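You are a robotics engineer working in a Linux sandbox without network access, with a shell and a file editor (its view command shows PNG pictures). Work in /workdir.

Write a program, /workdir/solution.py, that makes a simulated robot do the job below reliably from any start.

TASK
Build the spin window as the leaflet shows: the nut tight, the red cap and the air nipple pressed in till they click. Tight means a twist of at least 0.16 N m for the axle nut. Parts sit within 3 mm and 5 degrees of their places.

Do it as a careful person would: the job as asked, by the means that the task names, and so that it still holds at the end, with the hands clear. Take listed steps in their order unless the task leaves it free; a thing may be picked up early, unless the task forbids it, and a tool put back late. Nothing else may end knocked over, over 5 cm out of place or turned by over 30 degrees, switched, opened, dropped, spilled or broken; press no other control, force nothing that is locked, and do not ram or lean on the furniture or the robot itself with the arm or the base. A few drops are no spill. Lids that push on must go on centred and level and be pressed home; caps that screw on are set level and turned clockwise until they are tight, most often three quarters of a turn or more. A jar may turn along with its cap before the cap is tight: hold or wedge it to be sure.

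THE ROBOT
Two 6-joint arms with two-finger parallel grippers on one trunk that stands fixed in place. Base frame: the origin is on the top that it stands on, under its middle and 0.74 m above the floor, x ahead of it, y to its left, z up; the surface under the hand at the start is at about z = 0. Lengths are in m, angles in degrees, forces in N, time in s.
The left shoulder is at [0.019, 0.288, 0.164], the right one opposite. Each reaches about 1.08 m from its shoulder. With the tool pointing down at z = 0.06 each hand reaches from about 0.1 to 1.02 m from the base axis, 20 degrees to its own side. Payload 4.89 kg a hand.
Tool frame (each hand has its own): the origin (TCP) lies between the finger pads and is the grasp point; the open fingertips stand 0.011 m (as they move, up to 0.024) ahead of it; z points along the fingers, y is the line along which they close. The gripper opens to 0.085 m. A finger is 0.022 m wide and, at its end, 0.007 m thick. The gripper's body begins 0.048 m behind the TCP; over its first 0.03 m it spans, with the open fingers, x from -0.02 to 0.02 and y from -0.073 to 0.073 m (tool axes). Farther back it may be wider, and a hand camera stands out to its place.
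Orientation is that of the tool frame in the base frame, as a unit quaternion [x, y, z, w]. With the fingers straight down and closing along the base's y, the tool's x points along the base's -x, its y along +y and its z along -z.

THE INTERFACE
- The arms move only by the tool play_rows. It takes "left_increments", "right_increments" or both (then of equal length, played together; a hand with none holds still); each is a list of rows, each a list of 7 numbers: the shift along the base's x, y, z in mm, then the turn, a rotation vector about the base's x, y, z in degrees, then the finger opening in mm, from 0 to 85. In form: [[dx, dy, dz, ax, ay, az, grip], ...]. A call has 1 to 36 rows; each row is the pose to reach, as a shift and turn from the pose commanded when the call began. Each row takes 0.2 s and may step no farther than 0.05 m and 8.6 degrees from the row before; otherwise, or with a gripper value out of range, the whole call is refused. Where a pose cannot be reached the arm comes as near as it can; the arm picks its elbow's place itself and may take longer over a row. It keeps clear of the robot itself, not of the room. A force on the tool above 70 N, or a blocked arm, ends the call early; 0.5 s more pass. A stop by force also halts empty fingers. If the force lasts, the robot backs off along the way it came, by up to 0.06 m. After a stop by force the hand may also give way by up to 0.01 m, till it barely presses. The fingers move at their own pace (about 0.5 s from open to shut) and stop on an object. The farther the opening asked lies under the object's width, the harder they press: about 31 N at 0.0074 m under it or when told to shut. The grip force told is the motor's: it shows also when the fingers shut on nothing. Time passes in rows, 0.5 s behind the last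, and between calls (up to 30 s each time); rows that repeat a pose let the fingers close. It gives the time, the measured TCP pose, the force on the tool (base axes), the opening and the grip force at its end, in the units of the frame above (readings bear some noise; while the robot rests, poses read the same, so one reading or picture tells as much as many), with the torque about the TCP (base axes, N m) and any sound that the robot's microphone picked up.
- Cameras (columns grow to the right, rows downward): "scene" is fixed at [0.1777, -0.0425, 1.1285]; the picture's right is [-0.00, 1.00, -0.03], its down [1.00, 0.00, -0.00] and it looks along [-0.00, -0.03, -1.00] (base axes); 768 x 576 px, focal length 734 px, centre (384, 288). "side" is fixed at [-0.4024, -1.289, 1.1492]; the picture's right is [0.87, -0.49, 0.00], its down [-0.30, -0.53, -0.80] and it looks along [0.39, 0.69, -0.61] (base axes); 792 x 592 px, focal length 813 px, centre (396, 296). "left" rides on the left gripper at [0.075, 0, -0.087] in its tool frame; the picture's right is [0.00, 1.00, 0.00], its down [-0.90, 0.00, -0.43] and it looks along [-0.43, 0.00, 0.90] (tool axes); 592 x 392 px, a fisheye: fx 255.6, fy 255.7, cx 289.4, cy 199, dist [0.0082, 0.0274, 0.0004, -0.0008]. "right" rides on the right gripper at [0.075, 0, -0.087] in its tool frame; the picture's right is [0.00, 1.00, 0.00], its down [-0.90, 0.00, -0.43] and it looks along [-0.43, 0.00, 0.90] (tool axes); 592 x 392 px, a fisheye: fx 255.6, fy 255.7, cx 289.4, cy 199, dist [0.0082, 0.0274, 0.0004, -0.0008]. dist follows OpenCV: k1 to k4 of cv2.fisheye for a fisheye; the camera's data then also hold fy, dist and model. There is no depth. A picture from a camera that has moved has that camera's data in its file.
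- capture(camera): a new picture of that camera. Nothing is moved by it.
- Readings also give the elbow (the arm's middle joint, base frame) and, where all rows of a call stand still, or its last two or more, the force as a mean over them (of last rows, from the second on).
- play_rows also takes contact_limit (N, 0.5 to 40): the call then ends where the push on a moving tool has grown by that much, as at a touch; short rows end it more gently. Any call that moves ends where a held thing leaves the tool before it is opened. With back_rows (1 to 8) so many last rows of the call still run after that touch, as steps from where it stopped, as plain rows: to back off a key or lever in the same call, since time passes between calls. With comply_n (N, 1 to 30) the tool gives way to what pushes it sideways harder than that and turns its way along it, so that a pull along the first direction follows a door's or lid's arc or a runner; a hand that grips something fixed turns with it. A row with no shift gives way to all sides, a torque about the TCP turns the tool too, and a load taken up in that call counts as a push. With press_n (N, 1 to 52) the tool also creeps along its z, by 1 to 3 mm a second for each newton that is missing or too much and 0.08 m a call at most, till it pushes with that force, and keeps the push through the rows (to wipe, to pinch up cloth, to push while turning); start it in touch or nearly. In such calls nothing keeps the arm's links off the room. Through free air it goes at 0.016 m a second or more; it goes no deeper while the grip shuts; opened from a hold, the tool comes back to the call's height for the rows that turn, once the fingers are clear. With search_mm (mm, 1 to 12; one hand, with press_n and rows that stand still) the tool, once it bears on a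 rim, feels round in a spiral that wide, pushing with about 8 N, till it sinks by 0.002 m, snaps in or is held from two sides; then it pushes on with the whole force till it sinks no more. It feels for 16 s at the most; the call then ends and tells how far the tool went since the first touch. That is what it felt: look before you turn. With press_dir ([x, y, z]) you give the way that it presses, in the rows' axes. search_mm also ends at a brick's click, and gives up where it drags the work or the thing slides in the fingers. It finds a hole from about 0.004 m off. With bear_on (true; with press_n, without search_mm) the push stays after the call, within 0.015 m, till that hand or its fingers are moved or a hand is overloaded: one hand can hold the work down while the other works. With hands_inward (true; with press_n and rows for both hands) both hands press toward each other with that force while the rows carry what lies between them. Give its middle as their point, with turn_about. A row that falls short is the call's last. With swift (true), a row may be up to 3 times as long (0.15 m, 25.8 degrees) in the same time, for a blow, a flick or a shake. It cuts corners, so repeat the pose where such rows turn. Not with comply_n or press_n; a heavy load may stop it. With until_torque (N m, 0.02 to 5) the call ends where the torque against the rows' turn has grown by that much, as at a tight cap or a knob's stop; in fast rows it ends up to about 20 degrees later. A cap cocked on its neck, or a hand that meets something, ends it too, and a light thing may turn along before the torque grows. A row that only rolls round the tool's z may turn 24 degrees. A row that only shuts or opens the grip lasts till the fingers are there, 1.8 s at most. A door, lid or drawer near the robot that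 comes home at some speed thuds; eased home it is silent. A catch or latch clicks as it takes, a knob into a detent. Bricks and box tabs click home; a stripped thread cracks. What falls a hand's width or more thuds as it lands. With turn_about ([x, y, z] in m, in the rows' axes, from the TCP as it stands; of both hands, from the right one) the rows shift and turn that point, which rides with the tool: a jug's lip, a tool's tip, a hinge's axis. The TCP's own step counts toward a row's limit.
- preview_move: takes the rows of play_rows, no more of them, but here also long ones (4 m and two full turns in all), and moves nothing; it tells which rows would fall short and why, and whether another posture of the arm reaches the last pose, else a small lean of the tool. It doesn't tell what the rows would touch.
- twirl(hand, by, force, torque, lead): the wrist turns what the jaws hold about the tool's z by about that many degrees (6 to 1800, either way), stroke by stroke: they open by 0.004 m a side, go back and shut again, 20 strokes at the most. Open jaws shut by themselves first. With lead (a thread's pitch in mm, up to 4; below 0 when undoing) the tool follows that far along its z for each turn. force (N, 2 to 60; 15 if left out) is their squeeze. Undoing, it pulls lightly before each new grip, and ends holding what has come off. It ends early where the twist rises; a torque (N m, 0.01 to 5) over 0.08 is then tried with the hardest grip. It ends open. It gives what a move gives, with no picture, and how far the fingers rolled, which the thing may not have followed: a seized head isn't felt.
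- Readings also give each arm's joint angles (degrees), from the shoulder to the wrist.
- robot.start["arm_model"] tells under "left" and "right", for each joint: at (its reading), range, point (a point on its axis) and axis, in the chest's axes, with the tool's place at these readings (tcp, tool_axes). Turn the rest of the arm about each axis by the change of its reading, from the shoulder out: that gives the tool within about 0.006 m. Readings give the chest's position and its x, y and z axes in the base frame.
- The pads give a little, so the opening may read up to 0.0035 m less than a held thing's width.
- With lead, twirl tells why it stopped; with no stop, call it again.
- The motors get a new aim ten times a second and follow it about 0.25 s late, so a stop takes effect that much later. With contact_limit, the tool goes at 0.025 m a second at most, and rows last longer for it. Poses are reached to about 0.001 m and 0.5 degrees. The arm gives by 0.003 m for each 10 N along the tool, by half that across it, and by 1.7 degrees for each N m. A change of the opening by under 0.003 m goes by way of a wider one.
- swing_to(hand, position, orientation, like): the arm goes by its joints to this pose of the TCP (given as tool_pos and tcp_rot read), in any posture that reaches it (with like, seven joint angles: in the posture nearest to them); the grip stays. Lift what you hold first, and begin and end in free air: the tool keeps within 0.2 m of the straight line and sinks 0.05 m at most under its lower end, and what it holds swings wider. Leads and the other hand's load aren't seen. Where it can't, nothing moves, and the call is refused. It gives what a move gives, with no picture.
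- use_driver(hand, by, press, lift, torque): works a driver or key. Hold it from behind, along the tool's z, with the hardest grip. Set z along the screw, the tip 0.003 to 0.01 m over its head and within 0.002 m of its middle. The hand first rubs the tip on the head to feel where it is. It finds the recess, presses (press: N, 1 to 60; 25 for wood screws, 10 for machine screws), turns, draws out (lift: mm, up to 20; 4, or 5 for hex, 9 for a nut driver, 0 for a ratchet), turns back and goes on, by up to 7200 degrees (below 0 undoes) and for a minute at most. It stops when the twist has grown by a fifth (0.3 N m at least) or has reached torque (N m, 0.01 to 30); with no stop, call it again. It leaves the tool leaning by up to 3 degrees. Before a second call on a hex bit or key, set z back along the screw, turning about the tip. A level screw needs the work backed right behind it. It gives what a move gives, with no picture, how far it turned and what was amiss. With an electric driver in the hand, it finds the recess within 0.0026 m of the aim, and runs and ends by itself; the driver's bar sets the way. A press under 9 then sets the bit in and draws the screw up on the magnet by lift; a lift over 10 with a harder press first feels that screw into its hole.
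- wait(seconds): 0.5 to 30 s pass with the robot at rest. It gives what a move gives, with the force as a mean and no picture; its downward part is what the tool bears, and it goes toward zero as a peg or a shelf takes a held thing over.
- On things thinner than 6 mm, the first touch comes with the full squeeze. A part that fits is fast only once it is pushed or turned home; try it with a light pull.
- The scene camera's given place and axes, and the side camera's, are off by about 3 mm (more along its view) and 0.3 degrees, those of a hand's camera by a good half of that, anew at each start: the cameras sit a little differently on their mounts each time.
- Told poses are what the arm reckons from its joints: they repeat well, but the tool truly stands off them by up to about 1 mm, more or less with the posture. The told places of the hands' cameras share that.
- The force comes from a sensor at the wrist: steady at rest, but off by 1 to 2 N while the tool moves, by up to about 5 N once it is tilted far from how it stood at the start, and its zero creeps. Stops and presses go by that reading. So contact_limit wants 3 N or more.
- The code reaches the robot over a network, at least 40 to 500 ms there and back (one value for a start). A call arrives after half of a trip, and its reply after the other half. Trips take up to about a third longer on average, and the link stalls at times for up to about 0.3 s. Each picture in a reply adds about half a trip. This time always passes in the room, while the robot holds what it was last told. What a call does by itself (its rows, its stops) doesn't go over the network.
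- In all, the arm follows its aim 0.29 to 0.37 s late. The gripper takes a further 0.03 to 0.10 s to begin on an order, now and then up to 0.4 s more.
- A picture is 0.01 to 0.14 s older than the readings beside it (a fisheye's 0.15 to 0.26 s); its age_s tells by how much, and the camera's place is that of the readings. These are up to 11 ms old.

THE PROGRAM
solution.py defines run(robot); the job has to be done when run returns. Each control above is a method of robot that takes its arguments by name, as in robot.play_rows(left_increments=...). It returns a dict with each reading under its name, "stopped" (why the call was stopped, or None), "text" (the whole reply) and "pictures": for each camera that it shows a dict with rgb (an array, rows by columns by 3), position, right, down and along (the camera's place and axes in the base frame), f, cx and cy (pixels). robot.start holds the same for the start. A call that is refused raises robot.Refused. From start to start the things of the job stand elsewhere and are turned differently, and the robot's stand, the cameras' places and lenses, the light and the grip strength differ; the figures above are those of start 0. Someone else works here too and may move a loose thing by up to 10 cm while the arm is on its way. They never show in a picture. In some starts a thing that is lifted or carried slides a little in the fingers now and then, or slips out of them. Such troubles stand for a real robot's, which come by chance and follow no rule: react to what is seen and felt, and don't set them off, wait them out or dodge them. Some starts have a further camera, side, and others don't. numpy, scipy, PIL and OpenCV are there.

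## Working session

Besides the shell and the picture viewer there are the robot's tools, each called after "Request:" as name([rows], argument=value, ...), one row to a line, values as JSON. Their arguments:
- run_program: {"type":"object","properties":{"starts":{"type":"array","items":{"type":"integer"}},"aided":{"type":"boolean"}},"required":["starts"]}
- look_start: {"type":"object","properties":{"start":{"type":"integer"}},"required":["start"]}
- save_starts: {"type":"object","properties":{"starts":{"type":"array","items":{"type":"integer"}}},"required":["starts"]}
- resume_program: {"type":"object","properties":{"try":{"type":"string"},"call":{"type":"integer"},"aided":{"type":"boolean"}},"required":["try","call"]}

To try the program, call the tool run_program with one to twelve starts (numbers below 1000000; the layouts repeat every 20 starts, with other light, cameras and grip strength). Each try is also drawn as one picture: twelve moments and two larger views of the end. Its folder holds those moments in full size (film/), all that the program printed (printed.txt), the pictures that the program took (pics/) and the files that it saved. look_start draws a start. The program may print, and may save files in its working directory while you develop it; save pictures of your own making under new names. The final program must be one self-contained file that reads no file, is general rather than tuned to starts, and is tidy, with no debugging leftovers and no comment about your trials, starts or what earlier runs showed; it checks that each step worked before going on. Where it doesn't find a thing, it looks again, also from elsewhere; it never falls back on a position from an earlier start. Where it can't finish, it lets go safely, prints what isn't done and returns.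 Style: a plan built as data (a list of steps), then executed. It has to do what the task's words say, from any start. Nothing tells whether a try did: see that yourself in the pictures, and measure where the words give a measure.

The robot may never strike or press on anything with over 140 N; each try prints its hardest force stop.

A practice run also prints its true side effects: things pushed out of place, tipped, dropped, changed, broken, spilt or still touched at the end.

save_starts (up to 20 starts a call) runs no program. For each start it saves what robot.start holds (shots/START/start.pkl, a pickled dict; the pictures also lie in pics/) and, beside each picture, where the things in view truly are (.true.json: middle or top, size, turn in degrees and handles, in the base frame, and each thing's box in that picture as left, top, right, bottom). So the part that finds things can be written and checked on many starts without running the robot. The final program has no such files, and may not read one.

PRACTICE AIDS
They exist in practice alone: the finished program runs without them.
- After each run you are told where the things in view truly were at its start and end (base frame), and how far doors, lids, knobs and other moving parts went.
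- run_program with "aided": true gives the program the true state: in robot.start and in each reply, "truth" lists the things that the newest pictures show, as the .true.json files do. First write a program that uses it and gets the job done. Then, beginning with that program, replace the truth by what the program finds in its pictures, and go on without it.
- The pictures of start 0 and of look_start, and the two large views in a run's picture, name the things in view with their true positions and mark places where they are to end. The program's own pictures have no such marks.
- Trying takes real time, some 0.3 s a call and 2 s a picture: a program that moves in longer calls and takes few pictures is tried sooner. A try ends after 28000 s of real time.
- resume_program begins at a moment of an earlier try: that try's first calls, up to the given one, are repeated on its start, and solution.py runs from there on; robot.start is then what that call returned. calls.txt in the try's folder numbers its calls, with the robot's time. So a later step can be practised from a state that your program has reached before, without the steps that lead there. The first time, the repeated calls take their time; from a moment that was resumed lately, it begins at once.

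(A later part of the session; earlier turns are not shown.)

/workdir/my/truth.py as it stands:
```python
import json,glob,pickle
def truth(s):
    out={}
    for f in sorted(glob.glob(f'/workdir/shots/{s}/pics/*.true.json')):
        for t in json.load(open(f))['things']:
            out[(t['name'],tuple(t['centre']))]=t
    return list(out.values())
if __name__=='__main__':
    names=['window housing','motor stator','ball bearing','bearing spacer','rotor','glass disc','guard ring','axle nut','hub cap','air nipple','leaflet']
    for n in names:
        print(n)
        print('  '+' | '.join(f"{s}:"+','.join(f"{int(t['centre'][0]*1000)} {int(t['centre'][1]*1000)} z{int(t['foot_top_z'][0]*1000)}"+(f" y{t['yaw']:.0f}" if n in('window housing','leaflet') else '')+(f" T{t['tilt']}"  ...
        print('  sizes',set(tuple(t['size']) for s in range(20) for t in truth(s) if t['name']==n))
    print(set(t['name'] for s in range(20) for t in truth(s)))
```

```bash
cd /workdir && python3 -c "
import pickle,numpy as np
np.set_printoptions(precision=3,suppress=True,linewidth=200)
import sys; sys.path.insert(0,'my')
from truth import truth
for s in range(20):
    d=pickle.load(open(f'shots/{s}/start.pkl','rb'))
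    p=d['pictures']
    print(s,np.array(d['left_tool_pos']),np.array(d['right_tool_pos']),np.array(d['chest position']),'side' in p,p['scene']['position'],p['scene']['f'],p['left']['f'],p['left']['cx'],p['right']['f'],d['arm_model']['left']['point'][0])
for s in range(20):
    print(s,[(t['name'][:7],t['centre'],t.get('yaw'),t.get('top_z')) for t in truth(s) if t['name'] in ('glass board','motor board')])
print([t for s in range(3) for t in truth(s) if t['name'] in ('motor board','setting block','collet nut')])
d=pickle.load(open(f'shots/5/start.pkl','rb'));print(d['text'])
"
```

```text
0 [0.64  0.097 0.284] [ 0.556 -0.342  0.3  ] [ 0.    -0.     0.164] True [ 0.178 -0.043  1.129] 734.0 255.6 289.4 255.6 [0.06, 0.42, 0.0]
1 [0.56  0.032 0.338] [ 0.552 -0.569  0.311] [-0.     0.     0.164] True [ 0.261 -0.975  0.746] 679.1 255.6 289.4 255.6 [0.06, 0.42, 0.0]
2 [0.581 0.252 0.339] [ 0.516 -0.22   0.33 ] [0.    0.    0.164] True [ 0.054 -0.891  0.718] 791.3 255.6 289.4 255.6 [0.06, 0.42, 0.0]
3 [0.558 0.065 0.313] [ 0.556 -0.474  0.256] [ 0.    -0.     0.164] True [0.129 0.012 1.054] 537.3 255.6 289.4 255.6 [0.06, 0.42, 0.0]
4 [0.63  0.203 0.276] [ 0.633 -0.322  0.308] [0.    0.    0.164] True [ 0.418 -0.949  0.692] 687.6 255.6 289.4 255.6 [0.06, 0.42, 0.0]
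5 [0.53  0.184 0.251] [ 0.502 -0.332  0.279] [ 0.    -0.     0.164] True [ 0.558 -1.207  0.879] 791.3 255.6 289.4 255.6 [0.06, 0.42, 0.0]
6 [0.521 0.53  0.251] [ 0.562 -0.011  0.254] [-0.     0.     0.164] True [ 0.291 -0.81   0.724] 692.1 255.6 289.4 255.6 [0.06, 0.42, 0.0]
7 [0.66  0.352 0.255] [ 0.527 -0.191  0.326] [0.    0.    0.164] True [ 0.207 -0.764  0.769] 716.5 255.6 289.4 255.6 [0.06, 0.42, 0.0]
8 [0.58  0.24  0.329] [ 0.516 -0.22   0.251] [ 0.    -0.     0.164] True [ 0.256 -0.791  0.763] 729.6 255.6 289.4 255.6 [0.06, 0.42, 0.0]
9 [0.528 0.514 0.315] [ 0.556 -0.08   0.321] [0.    0.    0.164] True [ 0.016 -0.039  1.129] 702.3 255.6 289.4 255.6 [0.06, 0.42, 0.0]
10 [0.56  0.028 0.252] [ 0.439 -0.446  0.249] [-0.    -0.     0.164] True [ 0.011 -0.058  1.042] 720.2 255.6 289.4 255.6 [0.06, 0.42, 0.0]
11 [0.544 0.308 0.257] [ 0.545 -0.131  0.288] [-0.    -0.     0.164] True [ 0.328 -1.128  0.861] 791.3 255.6 289.4 255.6 [0.06, 0.42, 0.0]
12 [0.522 0.488 0.3  ] [0.474 0.023 0.289] [0.    0.    0.164] True [ 0.11  -0.771  0.707] 791.3 255.6 289.4 255.6 [0.06, 0.42, 0.0]
13 [0.606 0.227 0.298] [ 0.521 -0.207  0.344] [-0.    -0.     0.164] True [-0.106 -0.803  0.677] 689.9 255.6 289.4 255.6 [0.06, 0.42, 0.0]
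14 [0.617 0.276 0.275] [ 0.589 -0.272  0.279] [0.    0.    0.164] True [ 0.23  -0.824  1.206] 791.3 255.6 289.4 255.6 [0.06, 0.42, 0.0]
15 [0.624 0.371 0.26 ] [ 0.548 -0.122  0.265] [-0.    -0.     0.164] True [ 0.012 -0.852  0.735] 767.9 255.6 289.4 255.6 [0.06, 0.42, 0.0]
16 [0.492 0.407 0.35 ] [ 0.551 -0.105  0.33 ] [-0.     0.     0.164] True [0.105 0.773 0.689] 749.3 255.6 289.4 255.6 [0.06, 0.42, 0.0]
17 [0.542 0.286 0.319] [ 0.555 -0.079  0.336] [-0.    -0.     0.164] True [ 0.164 -0.759  0.782] 678.1 255.6 289.4 255.6 [0.06, 0.42, 0.0]
18 [0.555 0.084 0.273] [ 0.464 -0.457  0.3  ] [-0.     0.     0.164] True [ 0.049 -0.05   1.085] 647.5 255.6 289.4 255.6 [0.06, 0.42, 0.0]
19 [0.533 0.261 0.267] [ 0.583 -0.162  0.309] [0.    0.    0.164] True [ 0.062 -0.847  0.689] 627.8 255.6 289.4 255.6 [0.06, 0.42, 0.0]
0 [('glass b', [0.266, -0.322, 0.01], -93.0, None)]
1 []
2 [('glass b', [0.355, -0.32, 0.01], -90.0, None), ('motor b', [0.352, 0.19, 0.011], -92.0, None)]
3 [('glass b', [0.339, -0.371, 0.01], -89.0, None), ('motor b', [0.361, 0.134, 0.011], -93.0, None)]
4 [('motor b', [0.355, 0.185, 0.011], -90.0, None), ('glass b', [0.355, -0.32, 0.01], -90.0, None)]
5 [('motor b', [0.253, 0.135, 0.011], -92.0, None), ('glass b', [0.248, -0.377, 0.01], -94.0, None)]
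6 [('motor b', [0.355, 0.285, 0.011], -90.0, None), ('glass b', [0.328, -0.229, 0.01], -94.0, None)]
7 [('glass b', [0.302, -0.258, 0.01], -96.0, None), ('motor b', [0.305, 0.235, 0.011], -90.0, None)]
8 [('glass b', [0.271, -0.341, 0.01], -94.0, None)]
9 [('glass b', [0.309, -0.21, 0.01], -82.0, None)]
10 [('glass b', [0.355, -0.373, 0.01], -90.0, None), ('motor b', [0.366, 0.128, 0.011], -87.0, None)]
11 [('motor b', [0.318, 0.253, 0.011], -95.0, None), ('glass b', [0.316, -0.264, 0.01], -90.0, None)]
12 [('glass b', [0.3, -0.227, 0.01], -92.0, None), ('motor b', [0.305, 0.285, 0.011], -90.0, None)]
13 [('motor b', [0.355, 0.185, 0.011], -90.0, None), ('glass b', [0.372, -0.336, 0.01], -93.0, None)]
14 [('glass b', [0.305, -0.27, 0.01], -90.0, None), ('motor b', [0.291, 0.233, 0.011], -89.0, None)]
15 [('glass b', [0.299, -0.279, 0.01], -90.0, None), ('motor b', [0.305, 0.235, 0.011], -90.0, None)]
16 []
17 [('motor b', [0.308, 0.255, 0.011], -91.0, None)]
18 [('glass b', [0.305, -0.37, 0.01], -90.0, None), ('motor b', [0.305, 0.135, 0.011], -90.0, None)]
19 [('motor b', [0.314, 0.246, 0.011], -89.0, None), ('glass b', [0.305, -0.27, 0.01], -90.0, None)]
[{'name': 'setting block', 'centre': [0.492, -0.035, 0.767], 'size': [0.26, 0.191, 0.133], 'yaw': -90.0, 'tilt': 0, 'foot_top_z': [0.7, 0.833], 'box': [117, 0, 375, 24]}, {'name': 'motor board', 'centre': [0.352, 0.19, 0.011], 'size': [0.2, 0.24, 0.022], 'yaw': -92.0, 'tilt': 0, 'foot_top_z': [0.0, 0.022], 'box': [274, 305, 554, 525]}]
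clock: 0.0
left_tool_pos: [0.5296, 0.1844, 0.2506]
left_tcp_rot: [-0.002, 1.0, 0.0, -0.001]
left_force: [0.0, 0.0, 0.0]
left_wrist_torque: [0.0, 0.0, 0.0]
left_finger_gap: 0.0853
left_finger_force: 0.2
left_joint angles: [11.9, 3.8, 0.0, 100.3, 103.9, 90.0, 12.1]
left_elbow: [0.0861, 0.4071, 0.588]
right_tool_pos: [0.5022, -0.3322, 0.2785]
right_tcp_rot: [0.0, 1.0, 0.0, 0.0]
right_force: [0.0, 0.0, 0.0]
right_wrist_torque: [0.0, 0.0, 0.0]
right_finger_gap: 0.0853
right_finger_force: 0.0
right_joint angles: [-6.0, -7.6, 0.0, 107.1, 99.5, 90.0, -6.1]
right_elbow: [0.005, -0.407, 0.5851]
chest position: [0.0001, -0.0001, 0.164]
chest axes: [[1.0, 0.0, 0.0], [0.0, 1.0, 0.0], [0.0, 0.0, 1.0]]
```

Request:
look_start(start=19)

```text
clock: 0.0
left_tool_pos: [0.533, 0.261, 0.2674]
left_tcp_rot: [0.0, 1.0, 0.0, -0.001]
left_force: [0.0, 0.0, 0.0]
left_wrist_torque: [0.0, 0.0, 0.0]
left_finger_gap: 0.0853
left_finger_force: 0.1
left_joint angles: [3.0, -0.4, 0.0, 102.1, 101.6, 89.9, 3.0]
left_elbow: [0.0569, 0.4129, 0.5889]
right_tool_pos: [0.5828, -0.1621, 0.3086]
right_tcp_rot: [0.0, 1.0, 0.0, 0.0]
right_force: [0.0, 0.0, 0.0]
right_wrist_torque: [0.0, 0.0, 0.0]
right_finger_gap: 0.0853
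right_finger_force: 0.1
right_joint angles: [13.0, 10.4, 0.0, 84.2, 94.5, 90.0, 12.9]
right_elbow: [0.133, -0.3958, 0.5819]
chest position: [0.0, 0.0, 0.1639]
chest axes: [[1.0, 0.0, 0.0], [0.0, 1.0, 0.0], [0.0, 0.0, 1.0]]
pictures: runs/002_start19/pics/000_scene.png, runs/002_start19/pics/000_right.png, runs/002_start19/pics/000_left.png, runs/002_start19/pics/000_side.png
```

View /workdir/runs/002_start19/pics/000_side.png

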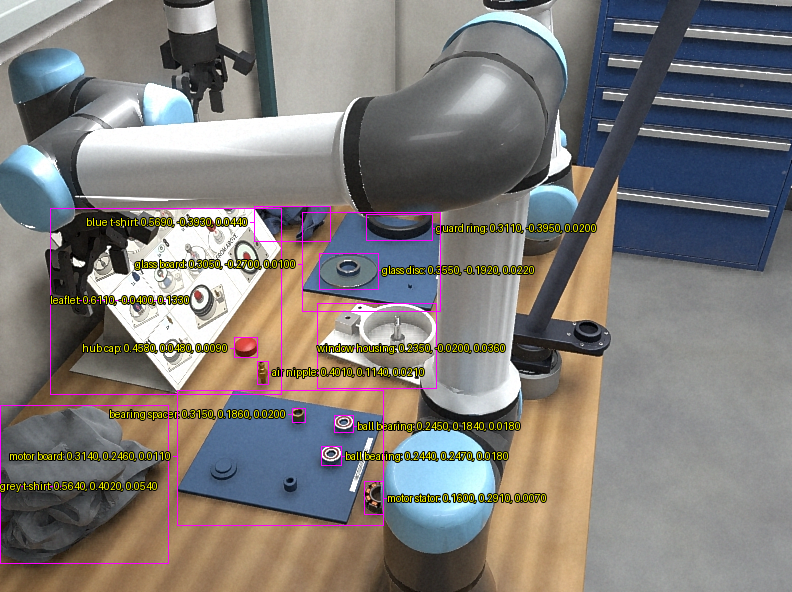

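```bash
cd /workdir && cat > solution.py <<'E'
import numpy as np, time
from scipy.spatial.transform import Rotation as Rot
DOWN=np.diag([-1.,1,-1])
def Rz(a): return Rot.from_euler('z',a,degrees=True).as_matrix()
def Ry(a): return Rot.from_euler('y',a,degrees=True).as_matrix()
class B:
    def __init__(s,robot):
        s.r=robot; s.last=robot.start; s.grip={'left':85,'right':85}
    def pose(s,h): return np.array(s.last[h+'_tool_pos']),Rot.from_quat(s.last[h+'_tcp_rot']).as_matrix()
    def move(s,h,p,R=None,grip=None,step=0.03,**kw):
        p0,R0=s.pose(h)
        if R is None: R=R0
        if grip is not None: s.grip[h]=grip
        d=np.array(p)-p0; rv=Rot.from_matrix(R@R0.T).as_rotvec(degrees=True)
        n=int(max(1,np.ceil(np.linalg.norm(d)/step),np.ceil(np.linalg.norm(rv)/7)))
        rows=[[*(d*1000*(i+1)/n),*(rv*(i+1)/n),s.grip[h]] for i in range(n)]
        rows=[[float(x) for x in r] for r in rows]
        s.last=s.r.play_rows(**{h+'_increments':rows},**kw)
        print('move',h,np.round(p,4),'->',s.last[h+'_tool_pos'],s.last['stopped'],s.last['clock'],list(s.last['pictures']))
        return s.last
def run(robot):
    b=B(robot)
    print([m for m in dir(robot) if not m.startswith('_')])
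    r=b.move('left',[0.5,0.35,0.3]); print(r['text']); print(r.keys())
    b.move('right',[0.4,-0.3,0.3])
    c=np.array([0.557,-0.079,0.133]); Y=Rz(4)
    n=Y@np.array([-0.81,0,0.585]); up=Y@np.array([0.585,0,0.81]); sd=Y@np.array([0,1,0])
    R=Y@Ry(-29)@DOWN
    for v in (0.05,-0.05):
        for u in (-0.16,-0.08,0,0.08,0.16):
            cam=c+u*sd+v*up+n*0.16
            p=cam-R@np.array([0.075,0,-0.087])
            b.move('right',p,R)
            r=robot.capture(camera='right')
    print(r['text'],r.keys())
    b.move('right',[0.35,-0.03,0.2],DOWN)
    b.move('right',[0.30,-0.03,0.11],DOWN); robot.capture(camera='right')
    b.move('right',[0.33,-0.03,0.09],DOWN); robot.capture(camera='right')
    r=robot.preview_move(right_increments=[[0,0,100,0,0,0,85],[-300,0,100,0,0,0,85],[-300,-200,0,0,0,0,85]]); print(r)
E
```

```text
(no output)
```

Request:
run_program(starts=[0], aided=true)

```text
start 0: the program ran to its end; ended at 29 s after 28 calls; force stops 0; side effects: none; picture: runs/003_start0/film.png
truly, at the start (base frame, m): window housing middle [0.272, -0.034, 0.036], turned -167.0 degrees; motor stator middle [0.089, 0.082, 0.007], turned -155.0 degrees; ball bearing middle [0.185, 0.125, 0.018], turned -90.0 degrees; bearing spacer middle [0.255, 0.125, 0.02], turned -90.0 degrees; ball bearing middle [0.185, 0.188, 0.018], turned -90.0 degrees; rotor middle [0.295, 0.363, 0.027], turned 38.0 degrees; glass disc middle [0.319, -0.247, 0.022], turned -93.0 degrees; guard ring middle [0.242, -0.45, 0.02], turned -123.0 degrees; axle nut middle [0.183, -0.2, 0.024], turned 44.0 degrees; hub cap middle [0.056, -0.16, 0.009], turned -66.0 degrees; air nipple middle [0.062, -0.061, 0.021], turned -80.0 degrees; blue t-shirt middle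 [0.519, -0.443, 0.044], its own corners (two of the hem, then the upper outer ends) [[0.518, -0.32, 0.002], [0.526, -0.462, 0.001], [0.423, -0.341, 0.001], [0.576, -0.371, 0.001]], the middle of its top edge [0.485, -0.58, 0.005], 13% lying open; leaflet middle [0.557, -0.079, 0.133], turned -86.0 degrees; grey t-shirt middle [0.514, 0.352, 0.054], its own corners (two of the hem, then the upper outer ends) [[0.485, 0.264, 0.002], [0.503, 0.312, 0.001], [0.575, 0.249, 0.017], [0.557, 0.28, 0.005]], the middle of its top edge [0.519, 0.382, 0.098], 10% lying open; glass board middle [0.266, -0.322, 0.01], turned -93.0 degrees; end mill board middle [0.445, -0.395, 0.717], turned -90.0 degrees
truly, at the end (base frame, m): window housing middle [0.272, -0.034, 0.036], turned -167.0 degrees; motor stator middle [0.089, 0.082, 0.007], turned -155.0 degrees; ball bearing middle [0.185, 0.125, 0.018], turned -90.0 degrees; bearing spacer middle [0.255, 0.125, 0.02], turned -90.0 degrees; ball bearing middle [0.185, 0.188, 0.018], turned -90.0 degrees; rotor middle [0.295, 0.363, 0.027], turned 38.0 degrees; glass disc middle [0.319, -0.247, 0.022], turned -93.0 degrees; guard ring middle [0.242, -0.45, 0.02], turned -123.0 degrees; axle nut middle [0.183, -0.2, 0.024], turned 44.0 degrees; hub cap middle [0.056, -0.16, 0.009], turned -66.0 degrees; air nipple middle [0.062, -0.061, 0.021], turned -80.0 degrees; leaflet middle [0.557, -0.079, 0.133], turned -86.0 degrees; motor board middle [0.255, 0.185, 0.011], turned -90.0 degrees; grey t-shirt middle [0.514, 0.352, 0.054], its own corners (two of the hem, then the upper outer ends) [[0.485, 0.264, 0.002], [0.503, 0.312, 0.001], [0.575, 0.249, 0.017], [0.557, 0.28, 0.005]], the middle of its top edge [0.519, 0.382, 0.098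], 10% lying open; glass board middle [0.266, -0.322, 0.01], turned -93.0 degrees
by 0.027 m and 0.0 degrees; no clear posture reaches the last pose from here; it does with the tool turned by [-15.0, 0.0, 0.0] degrees about the base axes)", 'truth': [{'name': 'window housing', 'centre': [0.272, -0.034, 0.036], 'size': [0.19, 0.14, 0.072], 'yaw': -167.0, 'tilt': 0, 'foot_top_z': [0.0, 0.072]}, {'name': 'motor stator', 'centre': [0.089, 0.082, 0.007], 'size': [0.046, 0.046, 0.014], 'yaw': -155.0, 'tilt': 0, 'foot_top_z': [0.0, 0.014]}, {'name': 'ball bearing', 'centre': [0.185, 0.125, 0.018], 'size': [0.028, 0.028, 0.008], 'yaw': -90.0, 'tilt': 0, 'foot_top_z': [0.014, 0.022]}, {'name': 'bearing spacer', 'centre': [0.255, 0.125, 0.02], 'size': [0.018, 0.018, 0.012], 'yaw': -90.0, 'tilt': 0, 'foot_top_z': [0.014, 0.026]}, {'name': 'ball bearing', 'centre': [0.185, 0.188, 0.018], 'size': [0.028, 0.028, 0.008], 'yaw': -90.0, 'tilt': 0, 'foot_top_z': [0.014, 0.022]}, {'name': 'rotor', 'centre': [0.295, 0.363, 0.027], 'size': [0.055, 0.055, 0.054], 'yaw': 38.0, 'tilt': 0, 'foot_top_z': [0.0, 0.055]}, {'name': 'glass disc', 'centre': [0.319, -0.247, 0.022], 'size': [0.107, 0.107, 0.015], 'yaw': -93.0, 'tilt': 0, 'foot_top_z': [0.014, 0.029]}, {'name': 'guard ring', 'centre': [0.242, -0.45, 0.02], 'size': [0.134, 0.134, 0.024], 'yaw': -123.0, 'tilt': 0, 'foot_top_z': [0.008, 0.032]}, {'name': 'axle nut', 'centre': [0.183, -0.2, 0.024], 'size': [0.03, 0.03, 0.032], 'yaw': 44.0, 'tilt': 0, 'foot_top_z': [0.008, 0.04]}, {'name': 'hub cap', 'centre': [0.056, -0.16, 0.009], 'size': [0.036, 0.036, 0.018], 'yaw': -66.0, 'tilt': 0, 'foot_top_z': [0.0, 0.018]}, {'name': 'air nipple', 'centre': [0.062, -0.061, 0.021], 'size': [0.016, 0.014, 0.042], 'yaw': -80.0, 'tilt': 0, 'foot_top_z': [0.0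, 0.042]}, {'name': 'leaflet', 'centre': [0.557, -0.079, 0.133], 'size': [0.42, 0.193, 0.265], 'yaw': -86.0, 'tilt': 0, 'foot_top_z': [0.0, 0.265]}, {'name': 'motor board', 'centre': [0.255, 0.185, 0.011], 'size': [0.2, 0.24, 0.022], 'yaw': -90.0, 'tilt': 0, 'foot_top_z': [0.0, 0.022]}, {'name': 'grey t-shirt', 'centre': [0.514, 0.352, 0.054], 'corners': [[0.435, 0.417, 0.06], [0.41, 0.262, 0.026], [0.606, 0.254, 0.003], [0.61, 0.396, 0.016]], 'top_z': 0.155, 'own_corners': [[0.485, 0.264, 0.002], [0.503, 0.312, 0.001], [0.575, 0.249, 0.017], [0.557, 0.28, 0.005]], 'lies_open': 0.1, 'neck': [0.519, 0.382, 0.098]}, {'name': 'glass board', 'centre': [0.266, -0.322, 0.01], 'size': [0.28, 0.24, 0.019], 'yaw': -93.0, 'tilt': 0, 'foot_top_z': [0.0, 0.019]}], 'pictures': {}}
```

```bash
cd /workdir && ls runs/003_start0 runs/003_start0/pics | head -70 | tr '\n' ' '; cut -c1-900 runs/003_start0/printed.txt | head -90; head -8 runs/003_start0/calls.txt | cut -c1-300
```

```text
runs/003_start0: calls.txt film film.png pics printed.txt solution.py  runs/003_start0/pics: 000_left.json 000_left.png 000_right.json 000_right.png 000_scene.json 000_scene.png 000_side.json 000_side.png 005_right.json 005_right.png 007_right.json 007_right.png 009_right.json 009_right.png 011_right.json 011_right.png 014_right.json 014_right.png 016_right.json 016_right.png 018_right.json 018_right.png 021_right.json 021_right.png 023_right.json 023_right.png 025_right.json 025_right.png 029_right.json 029_right.png 031_right.json 031_right.png ['Refused', 'start']
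move left [0.5  0.35 0.3 ] -> [0.4996, 0.3499, 0.3003] None 2.8 []
clock: 2.8
left_tool_pos: [0.4996, 0.3499, 0.3003]
left_tcp_rot: [-0.001, 1.0, -0.002, 0.001]
left_force: [1.0, -0.1, -1.1]
left_wrist_torque: [0.02, 0.14, 0.0]
left_finger_gap: 0.0852
left_finger_force: 0.1
left_joint angles: [-8.5, -8.9, 0.0, 105.0, 96.1, 89.8, -8.5]
left_elbow: [-0.0041, 0.403, 0.584]
right_tool_pos: [0.5561, -0.342, 0.2999]
right_tcp_rot: [0.0, 1.0, 0.0, 0.001]
right_force: [-0.1, -0.4, 0.3]
right_wrist_torque: [0.06, -0.02, 0.02]
right_finger_gap: 0.0852
right_finger_force: 0.1
right_joint angles: [-6.6, -0.8, 0.0, 97.7, 97.0, 90.0, -6.6]
right_elbow: [0.055, -0.4119, 0.589]
left joints allow a turn about the tool's z of: [160.0, -180.0]
chest position: [0.0001, -0.0, 0.1639]
chest axes: [[1.0, 0.0001, 0.0], [-0.0001, 1.0, 0.0], [0.0, 0.0, 1.0]]
dict_keys(['stopped', 'text', 'clock', 'left_tool_pos', 'left_tcp_rot', 'left_force', 'left_wrist_torque', 'left_finger_gap', 'left_finger_force', 'left_joint angles', 'left_elbow', 'right_tool_pos', 'right_tcp_rot', 'right_force', 'right_wrist_torque', 'right_finger_gap', 'right_finger_force', 'right_joint angles', 'right_elbow', "left joints allow a turn about the tool's z of", 'chest position', 'chest axes', 'truth', 'pictures'])
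move right [ 0.4 -0.3  0.3] -> [0.3996, -0.3005, 0.2997] None 4.8 []
move right [ 0.5756 -0.2381  0.2274] -> [0.575, -0.2374, 0.2277] None 7.0 []
move right [ 0.57   -0.1583  0.2274] -> [0.5707, -0.1583, 0.2276] None 8.6 []
move right [ 0.5644 -0.0785  0.2274] -> [0.5646, -0.0789, 0.2269] None 10.2 []
move right [0.5588 0.0013 0.2274] -> [0.5585, 0.001, 0.2276] None 11.8 []
move right [0.5532 0.0811 0.2274] -> [0.5531, 0.0817, 0.2273] None 13.4 []
move right [ 0.5172 -0.2422  0.1464] -> [0.5174, -0.2428, 0.1464] None 16.8 []
move right [ 0.5116 -0.1624  0.1464] -> [0.5118, -0.1617, 0.1467] None 18.4 []
move right [ 0.506  -0.0826  0.1464] -> [0.5055, -0.0828, 0.1465] None 20.0 []
move right [ 0.5005 -0.0028  0.1464] -> [0.5011, -0.0029, 0.1462] None 21.6 []
move right [0.4949 0.077  0.1464] -> [0.4945, 0.0769, 0.1465] None 23.2 []
taken dict_keys(['stopped', 'text', 'taken', 'truth', 'pictures'])
move right [ 0.35 -0.03  0.2 ] -> [0.3503, -0.0302, 0.1997] None 25.6 []
move right [ 0.3  -0.03  0.11] -> [0.2995, -0.0293, 0.1101] None 27.2 []
move right [ 0.33 -0.03  0.09] -> [0.3308, -0.0303, 0.0901] None 28.6 []
{'stopped': None, 'text': "right hand would fall short: row 2, 3 (row 2: the arm would meet the robot's body; short by 0.027 m and 0.0 degrees; no clear posture reaches the last pose from here; it does with the tool turned by [-15.0, 0.0, 0.0] degrees about the base axes)", 'right hand would fall short': "row 2, 3 (row 2: the arm would meet the robot's body; short by 0.027 m and 0.0 degrees; no clear posture reaches the last pose from here; it does with the tool turned by [-15.0, 0.0, 0.0] degrees about the base axes)", 'truth': [{'name': 'window housing', 'centre': [0.272, -0.034, 0.036], 'size': [0.19, 0.14, 0.072], 'yaw': -167.0, 'tilt': 0, 'foot_top_z': [0.0,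 0.072]}, {'name': 'motor stator', 'centre': [0.089, 0.082, 0.007], 'size': [0.046, 0.046, 0.014], 'yaw': -155.0, 'tilt': 0, 'foot_top_z': [0.0, 0.014]}, {'name': 'ball bearing', 'centre': [0.185, 0.125, 0.018], 'size': [0.028, 0
1 2.8 s play_rows
2 4.8 s play_rows
3 7.0 s play_rows
4 7.1 s capture
5 8.6 s play_rows
6 8.7 s capture
7 10.2 s play_rows
8 10.3 s capture
```

```bash
cd /workdir && cat > my/cam.py <<'E'
import json,glob,numpy as np,cv2
from PIL import Image
def load(f):
    f=f.replace('.png','')
    d=json.load(open(f+'.json'))
    d={k:(np.array(v) if isinstance(v,list) else v) for k,v in d.items()}
    d['rgb']=np.array(Image.open(f+'.png').convert('RGB'))
    return d
def project(c,P):
    q=(np.asarray(P,float)-c['position'])@np.array([c['right'],c['down'],c['along']]).T
    if 'dist' in c and c.get('model')=='fisheye':
        r=np.hypot(q[...,0],q[...,1])+1e-12; th=np.arctan2(r,q[...,2]); k=c['dist']; t2=th*th
        td=th*(1+t2*(k[0]+t2*(k[1]+t2*(k[2]+t2*k[3]))))
        return np.stack([c['cx']+c['f']*td*q[...,0]/r,c['cy']+c['fy']*td*q[...,1]/r],-1)
    return np.stack([c['cx']+c['f']*q[...,0]/q[...,2],c['cy']+c['f']*q[...,1]/q[...,2]],-1)
def plane(c,o,u,v,w,h,res):
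    a,b=np.meshgrid((np.arange(w)-w/2)*res,(np.arange(h)-h/2)*res)
    P=np.array(o)+a[...,None]*np.array(u)+b[...,None]*np.array(v)
    m=project(c,P).astype(np.float32)
    return cv2.remap(c['rgb'],m[...,0],m[...,1],cv2.INTER_CUBIC)
E
python3 -c "
import sys; sys.path.insert(0,'my')
from cam import *
from scipy.spatial.transform import Rotation as Rot
fs=sorted(glob.glob('runs/003_start0/pics/*_right.png'))[1:]
c=np.array([0.557,-0.079,0.133]); Y=Rot.from_euler('z',4,degrees=True).as_matrix()
up=Y@np.array([0.585,0,0.81]); sd=Y@np.array([0,1,0])
us=(-0.16,-0.08,0,0.08,0.16)
rows=[]
for v,off in ((0.07,0),(-0.02,5),(-0.11,5)):
    rows.append(np.hstack([plane(load(fs[off+i]),c+us[i]*sd+v*up,-sd,-up,380,420,0.00024) for i in range(4,-1,-1)]))
Image.fromarray(np.vstack(rows)).save('my/leaf.png')
Image.fromarray(np.vstack([cv2.resize(load(f)['rgb'],None,fx=2,fy=2,interpolation=cv2.INTER_CUBIC) for f in fs[-2:]])).save('my/h.png')
"
```

```text
(no output)
```

View /workdir/my/leaf.png

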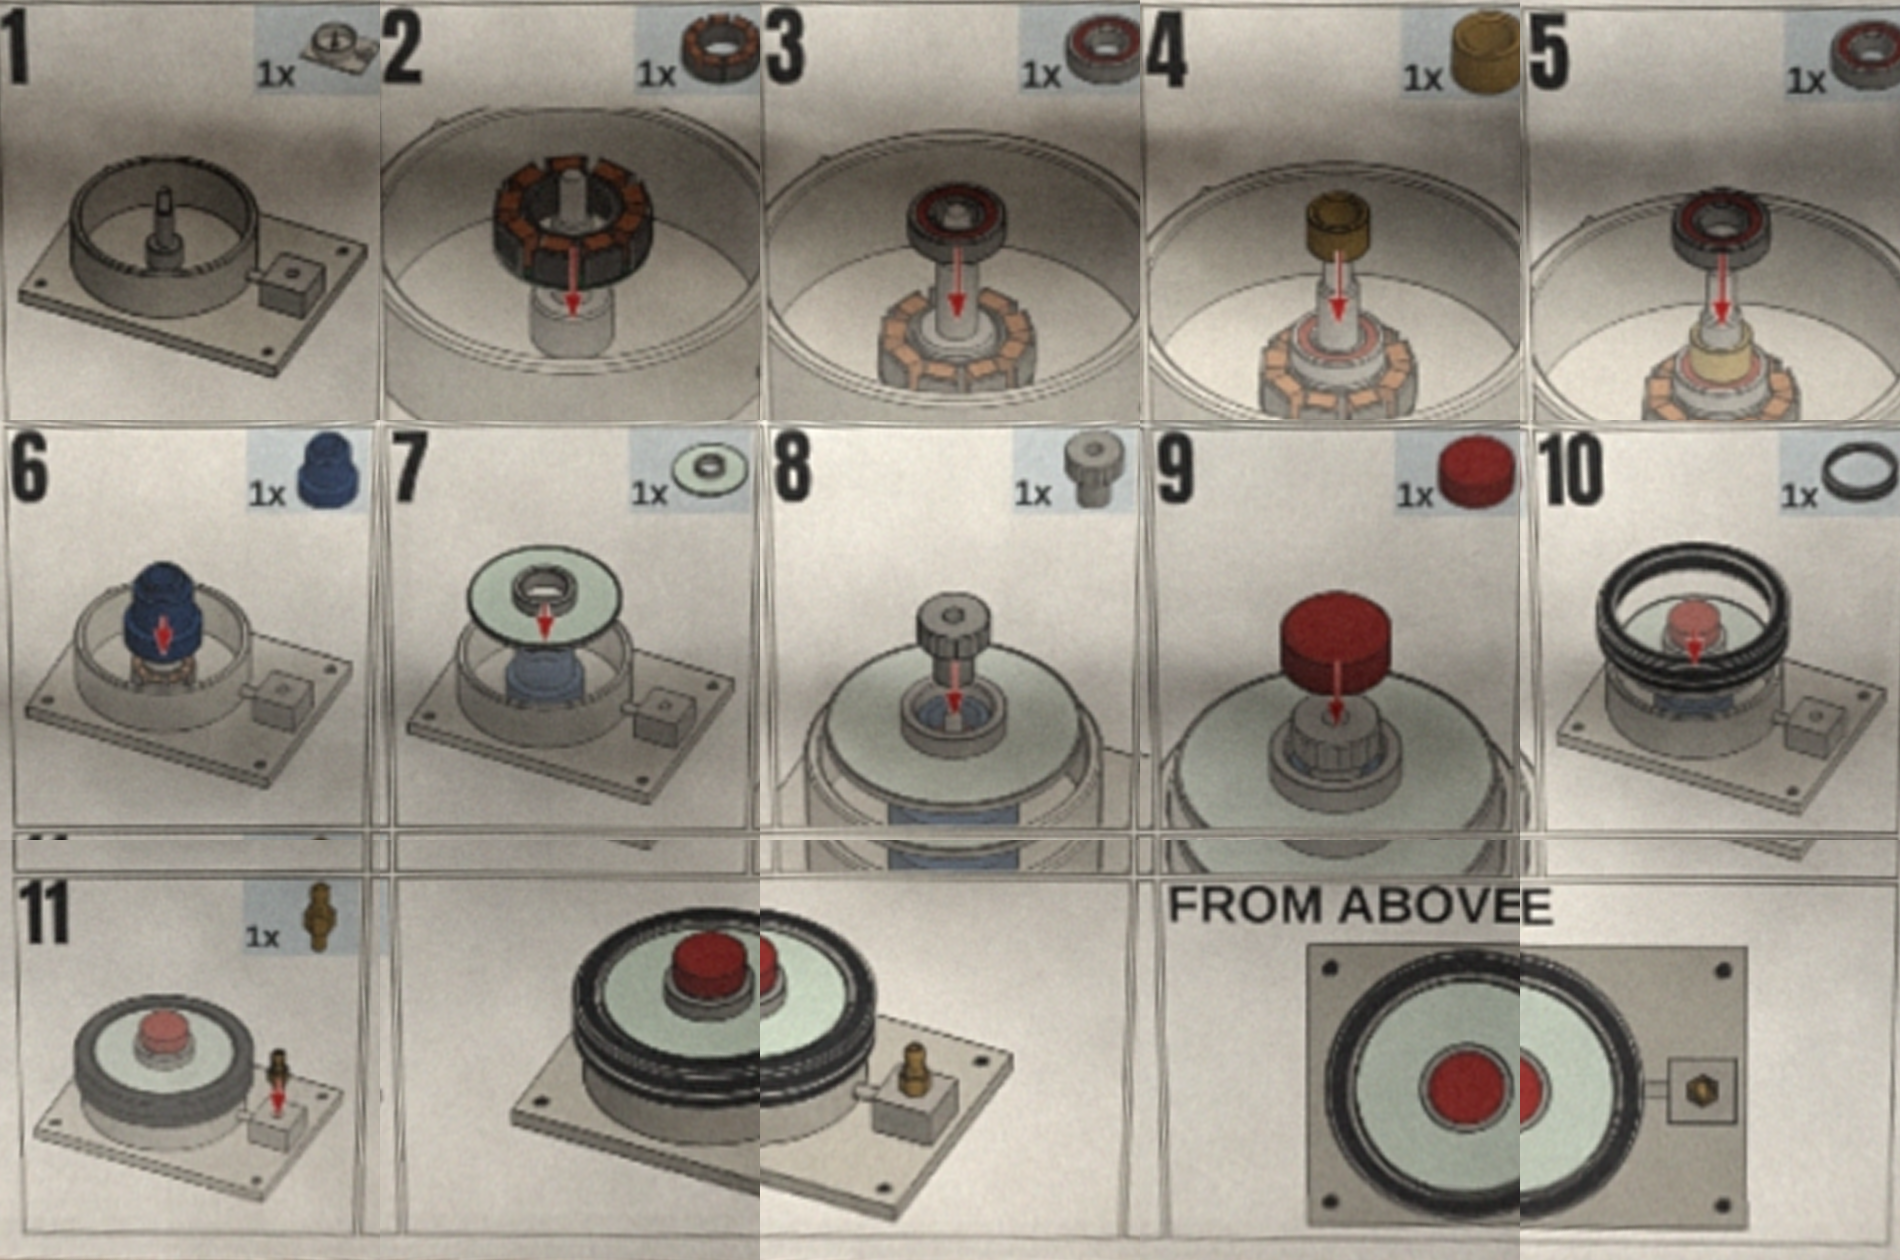

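View /workdir/my/h.png

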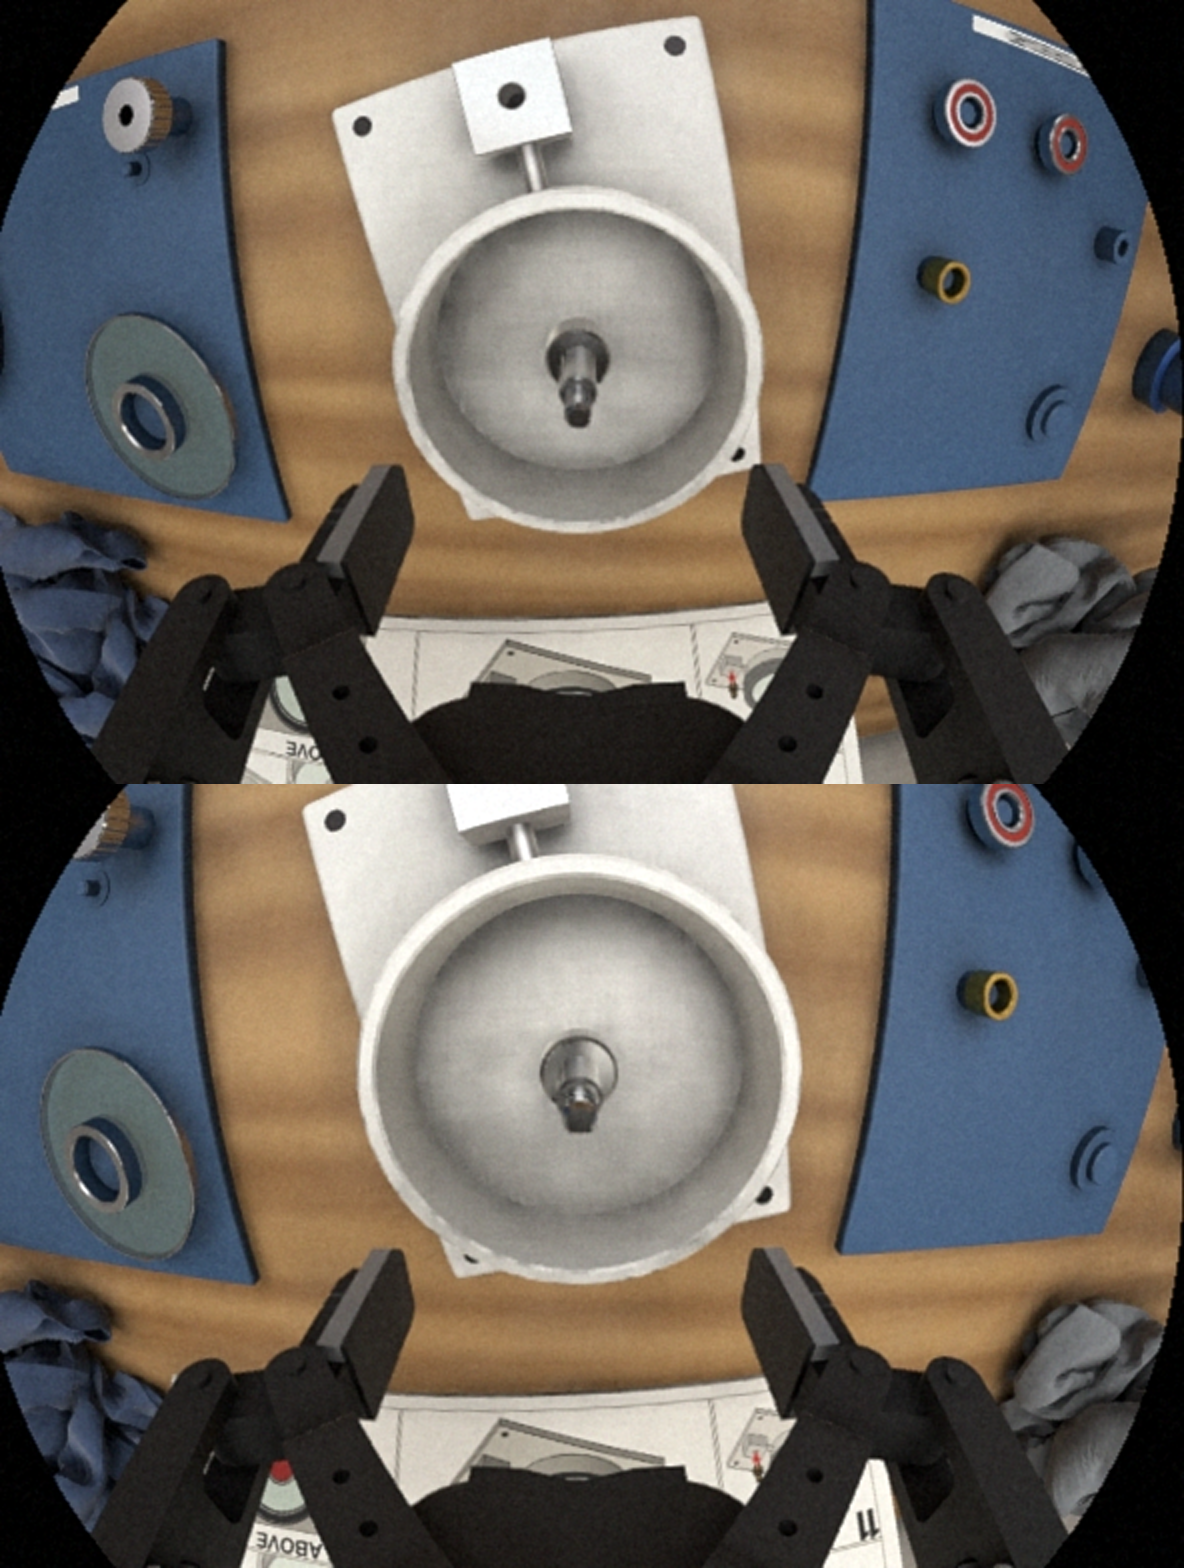

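```bash
cd /workdir && cat > my/base0.py <<'E'
import numpy as np, time, json
from scipy.spatial.transform import Rotation as Rot
np.set_printoptions(precision=4,suppress=True,linewidth=200)
DOWN=np.diag([-1.,1,-1])
CAM=np.array([0.075,0,-0.087])
def Rz(a): return Rot.from_euler('z',a,degrees=True).as_matrix()
def Ry(a): return Rot.from_euler('y',a,degrees=True).as_matrix()
def Rx(a): return Rot.from_euler('x',a,degrees=True).as_matrix()
class B:
    def __init__(s,robot):
        s.r=robot; s.last=robot.start; s.grip={'left':85,'right':85}; s.n=0; s.meta=[]
        if 'left_tool_pos' not in s.last: s.last=robot.wait(seconds=0.5)
    def pose(s,h): return np.array(s.last[h+'_tool_pos']),Rot.from_quat(s.last[h+'_tcp_rot']).as_matrix()
    def rep(s,h,tag):
        r=s.last
        extra=[l for l in r['text'].split('\n') if not l.startswith(('clock','left_','right_','chest','left joints','right joints'))]
        print(tag,h,r[h+'_tool_pos'],'F',r[h+'_force'],'T',r[h+'_wrist_torque'],'gap',r[h+'_finger_gap'],r[h+'_finger_force'],'t',r['clock'],r['stopped'],extra)
    def rows(s,h,rows,tag='rows',**kw):
        rows=[[float(x) for x in r] for r in rows]
        s.last=s.r.play_rows(**{h+'_increments':rows},**kw); s.rep(h,tag); return s.last
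    def move(s,h,p,R=None,grip=None,step=0.03,**kw):
        p0,R0=s.pose(h)
        if R is None: R=R0
        if grip is not None: s.grip[h]=grip
        d=np.array(p)-p0; rv=Rot.from_matrix(R@R0.T).as_rotvec(degrees=True)
        n=int(min(36,max(1,np.ceil(np.linalg.norm(d)/step),np.ceil(np.linalg.norm(rv)/7))))
        return s.rows(h,[[*(d*1000*(i+1)/n),*(rv*(i+1)/n),s.grip[h]] for i in range(n)],f'move {np.round(p,4)}',**kw)
    def setgrip(s,h,g):
        s.grip[h]=g; return s.rows(h,[[0]*6+[g]]*3,'grip')
    def snap(s,h,tag):
        from PIL import Image
        s.last=s.r.wait(seconds=0.5)
        r=s.r.capture(camera=h); c=r['pictures'][h]; s.n+=1
        name=f'v{s.n:03d}_{tag}_{h}'
        Image.fromarray(c['rgb']).save(name+'.png')
        d={k:(v.tolist() if hasattr(v,'tolist') else v) for k,v in c.items() if k!='rgb'}
        d['reading']={k:v for k,v in s.last.items() if k.startswith(('left_','right_'))}; d['truth']={'t':r.get('truth')}
        json.dump(d,open(name+'.json','w'))
        return r
    def tr(s,name,cam='scene'):
        r=s.r.capture(camera=cam)
        return [t for t in r['truth'] if t['name']==name]
E
cat my/base0.py > solution.py; cat >> solution.py <<'E'
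def run(robot):
    b=B(robot); t0=time.time()
    T={}
    for t in robot.start['truth']: T.setdefault(t['name'],t)
    hc=np.array(T['window housing']['centre']); hy=T['window housing']['yaw']
    ax=hc+Rz(hy)@[-0.025,0,0]
    b.move('left',[0.5,0.45,0.3])
    b.move('right',[0.35,-0.3,0.3])
    b.move('right',[ax[0],ax[1],0.2]); b.snap('right','housing')
    for yaw in (0,50,100,0,-50,-100,0):
        b.move('right',[ax[0],ax[1],0.10],Rz(yaw)@DOWN); b.snap('right','housing')
    b.move('right',[ax[0]+0.05,ax[1],0.095],Ry(-25)@DOWN); b.snap('right','housing')
    b.move('right',[ax[0]+0.03,ax[1],0.095],Ry(-35)@DOWN); b.snap('right','housing')
    b.move('right',[ax[0]-0.06,ax[1],0.12],DOWN); b.snap('right','housing')
    def views(h,name,yaws):
        c=np.array(T[name]['centre']); top=T[name]['foot_top_z'][1]
        for yaw,off in yaws:
            p=c+Rz(yaw)@[off,0,0]; p[2]=0.12
            b.move(h,p,Rz(yaw)@DOWN); p[2]=max(top+0.02,0.06); b.move(h,p); b.snap(h,name.split()[-1]); p[2]=0.12; b.move(h,p)
    views('right','glass disc',[(0,0.0),(0,0.07)])
    views('right','axle nut',[(-90,0.0),(-90,0.05)])
    b.move('right',[0.33,-0.4,0.12],Rz(45)@DOWN); b.snap('right','ring')
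    b.move('right',[0.33,-0.46,0.08],Rz(0)@DOWN); b.snap('right','ring')
    b.move('right',[0.4,-0.5,0.3],DOWN)
    b.move('left',[0.35,0.3,0.25])
    views('left','rotor',[(0,0.0),(0,0.06)])
    views('left','bearing spacer',[(0,0.0),(0,0.06)])
    views('left','ball bearing',[(0,0.0),(0,0.06)])
    views('left','motor stator',[(0,0.06),(150,0.0)])
    views('left','air nipple',[(150,0.0),(150,-0.03)])
    print('real',time.time()-t0); print('.'*2500)
E
```

```text
(no output)
```

Request:
run_program(starts=[0], aided=true)

```text
start 0: the program ran to its end; ended at 137 s after 113 calls; force stops 0; side effects: none; picture: runs/004_start0/film.png
truly, at the start (base frame, m): window housing middle [0.272, -0.034, 0.036], turned -167.0 degrees; motor stator middle [0.089, 0.082, 0.007], turned -155.0 degrees; ball bearing middle [0.185, 0.125, 0.018], turned -90.0 degrees; bearing spacer middle [0.255, 0.125, 0.02], turned -90.0 degrees; ball bearing middle [0.185, 0.188, 0.018], turned -90.0 degrees; rotor middle [0.295, 0.363, 0.027], turned 38.0 degrees; glass disc middle [0.319, -0.247, 0.022], turned -93.0 degrees; guard ring middle [0.242, -0.45, 0.02], turned -123.0 degrees; axle nut middle [0.183, -0.2, 0.024], turned 44.0 degrees; hub cap middle [0.056, -0.16, 0.009], turned -66.0 degrees; air nipple middle [0.062, -0.061, 0.021], turned -80.0 degrees; blue t-shirt middle [0.519, -0.443, 0.044], its own corners (two of the hem, then the upper outer ends) [[0.518, -0.32, 0.002], [0.526, -0.462, 0.001], [0.423, -0.341, 0.001], [0.576, -0.371, 0.001]], the middle of its top edge [0.485, -0.58, 0.005], 13% lying open; leaflet middle [0.557, -0.079, 0.133], turned -86.0 degrees; grey t-shirt middle [0.514, 0.352, 0.054], its own corners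 (two of the hem, then the upper outer ends) [[0.485, 0.264, 0.002], [0.503, 0.312, 0.001], [0.575, 0.249, 0.017], [0.557, 0.28, 0.005]], the middle of its top edge [0.519, 0.382, 0.098], 10% lying open; glass board middle [0.266, -0.322, 0.01], turned -93.0 degrees; end mill board middle [0.445, -0.395, 0.717], turned -90.0 degrees
truly, at the end (base frame, m): window housing middle [0.272, -0.034, 0.036], turned -167.0 degrees; motor stator middle [0.089, 0.082, 0.007], turned -155.0 degrees; ball bearing middle [0.185, 0.125, 0.018], turned -90.0 degrees; bearing spacer middle [0.255, 0.125, 0.02], turned -90.0 degrees; ball bearing middle [0.185, 0.188, 0.018], turned -90.0 degrees; rotor middle [0.295, 0.363, 0.027], turned 38.0 degrees; glass disc middle [0.319, -0.247, 0.022], turned -93.0 degrees; guard ring middle [0.242, -0.45, 0.02], turned -123.0 degrees; axle nut middle [0.183, -0.2, 0.024], turned 44.0 degrees; hub cap middle [0.056, -0.16, 0.009], turned -66.0 degrees; air nipple middle [0.062, -0.061, 0.021], turned -80.0 degrees; glass board middle [0.266, -0.322, 0.01], turned -93.0 degrees; motor board middle [0.255, 0.185, 0.011], turned -90.0 degrees; blue t-shirt middle [0.519, -0.443, 0.044], its own corners (two of the hem, then the upper outer ends) [[0.518, -0.32, 0.002], [0.526, -0.462, 0.001], [0.423, -0.341, 0.001], [0.576, -0.371, 0.001]], the middle of its top edge [0.485, -0.58, 0.005], 13% lying open; leaflet middle [0.557, -0.079, 0.133], turned -86.0 degrees
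................................................................................................................................................................................................................................................................................................................................................................................................................................................................................................................................................................................................................................................................................................................................................................................................................................................................................................................................................................................................................................................................................................................................................................................................................................................................................................................................................................................................................................................................................................................................................................................................................................................................................................................................................................................................................................................................................................................................................................................................................................................................................................................................................................................................................................................................................................................................................................................................................................................................................................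...................................................................................................
```

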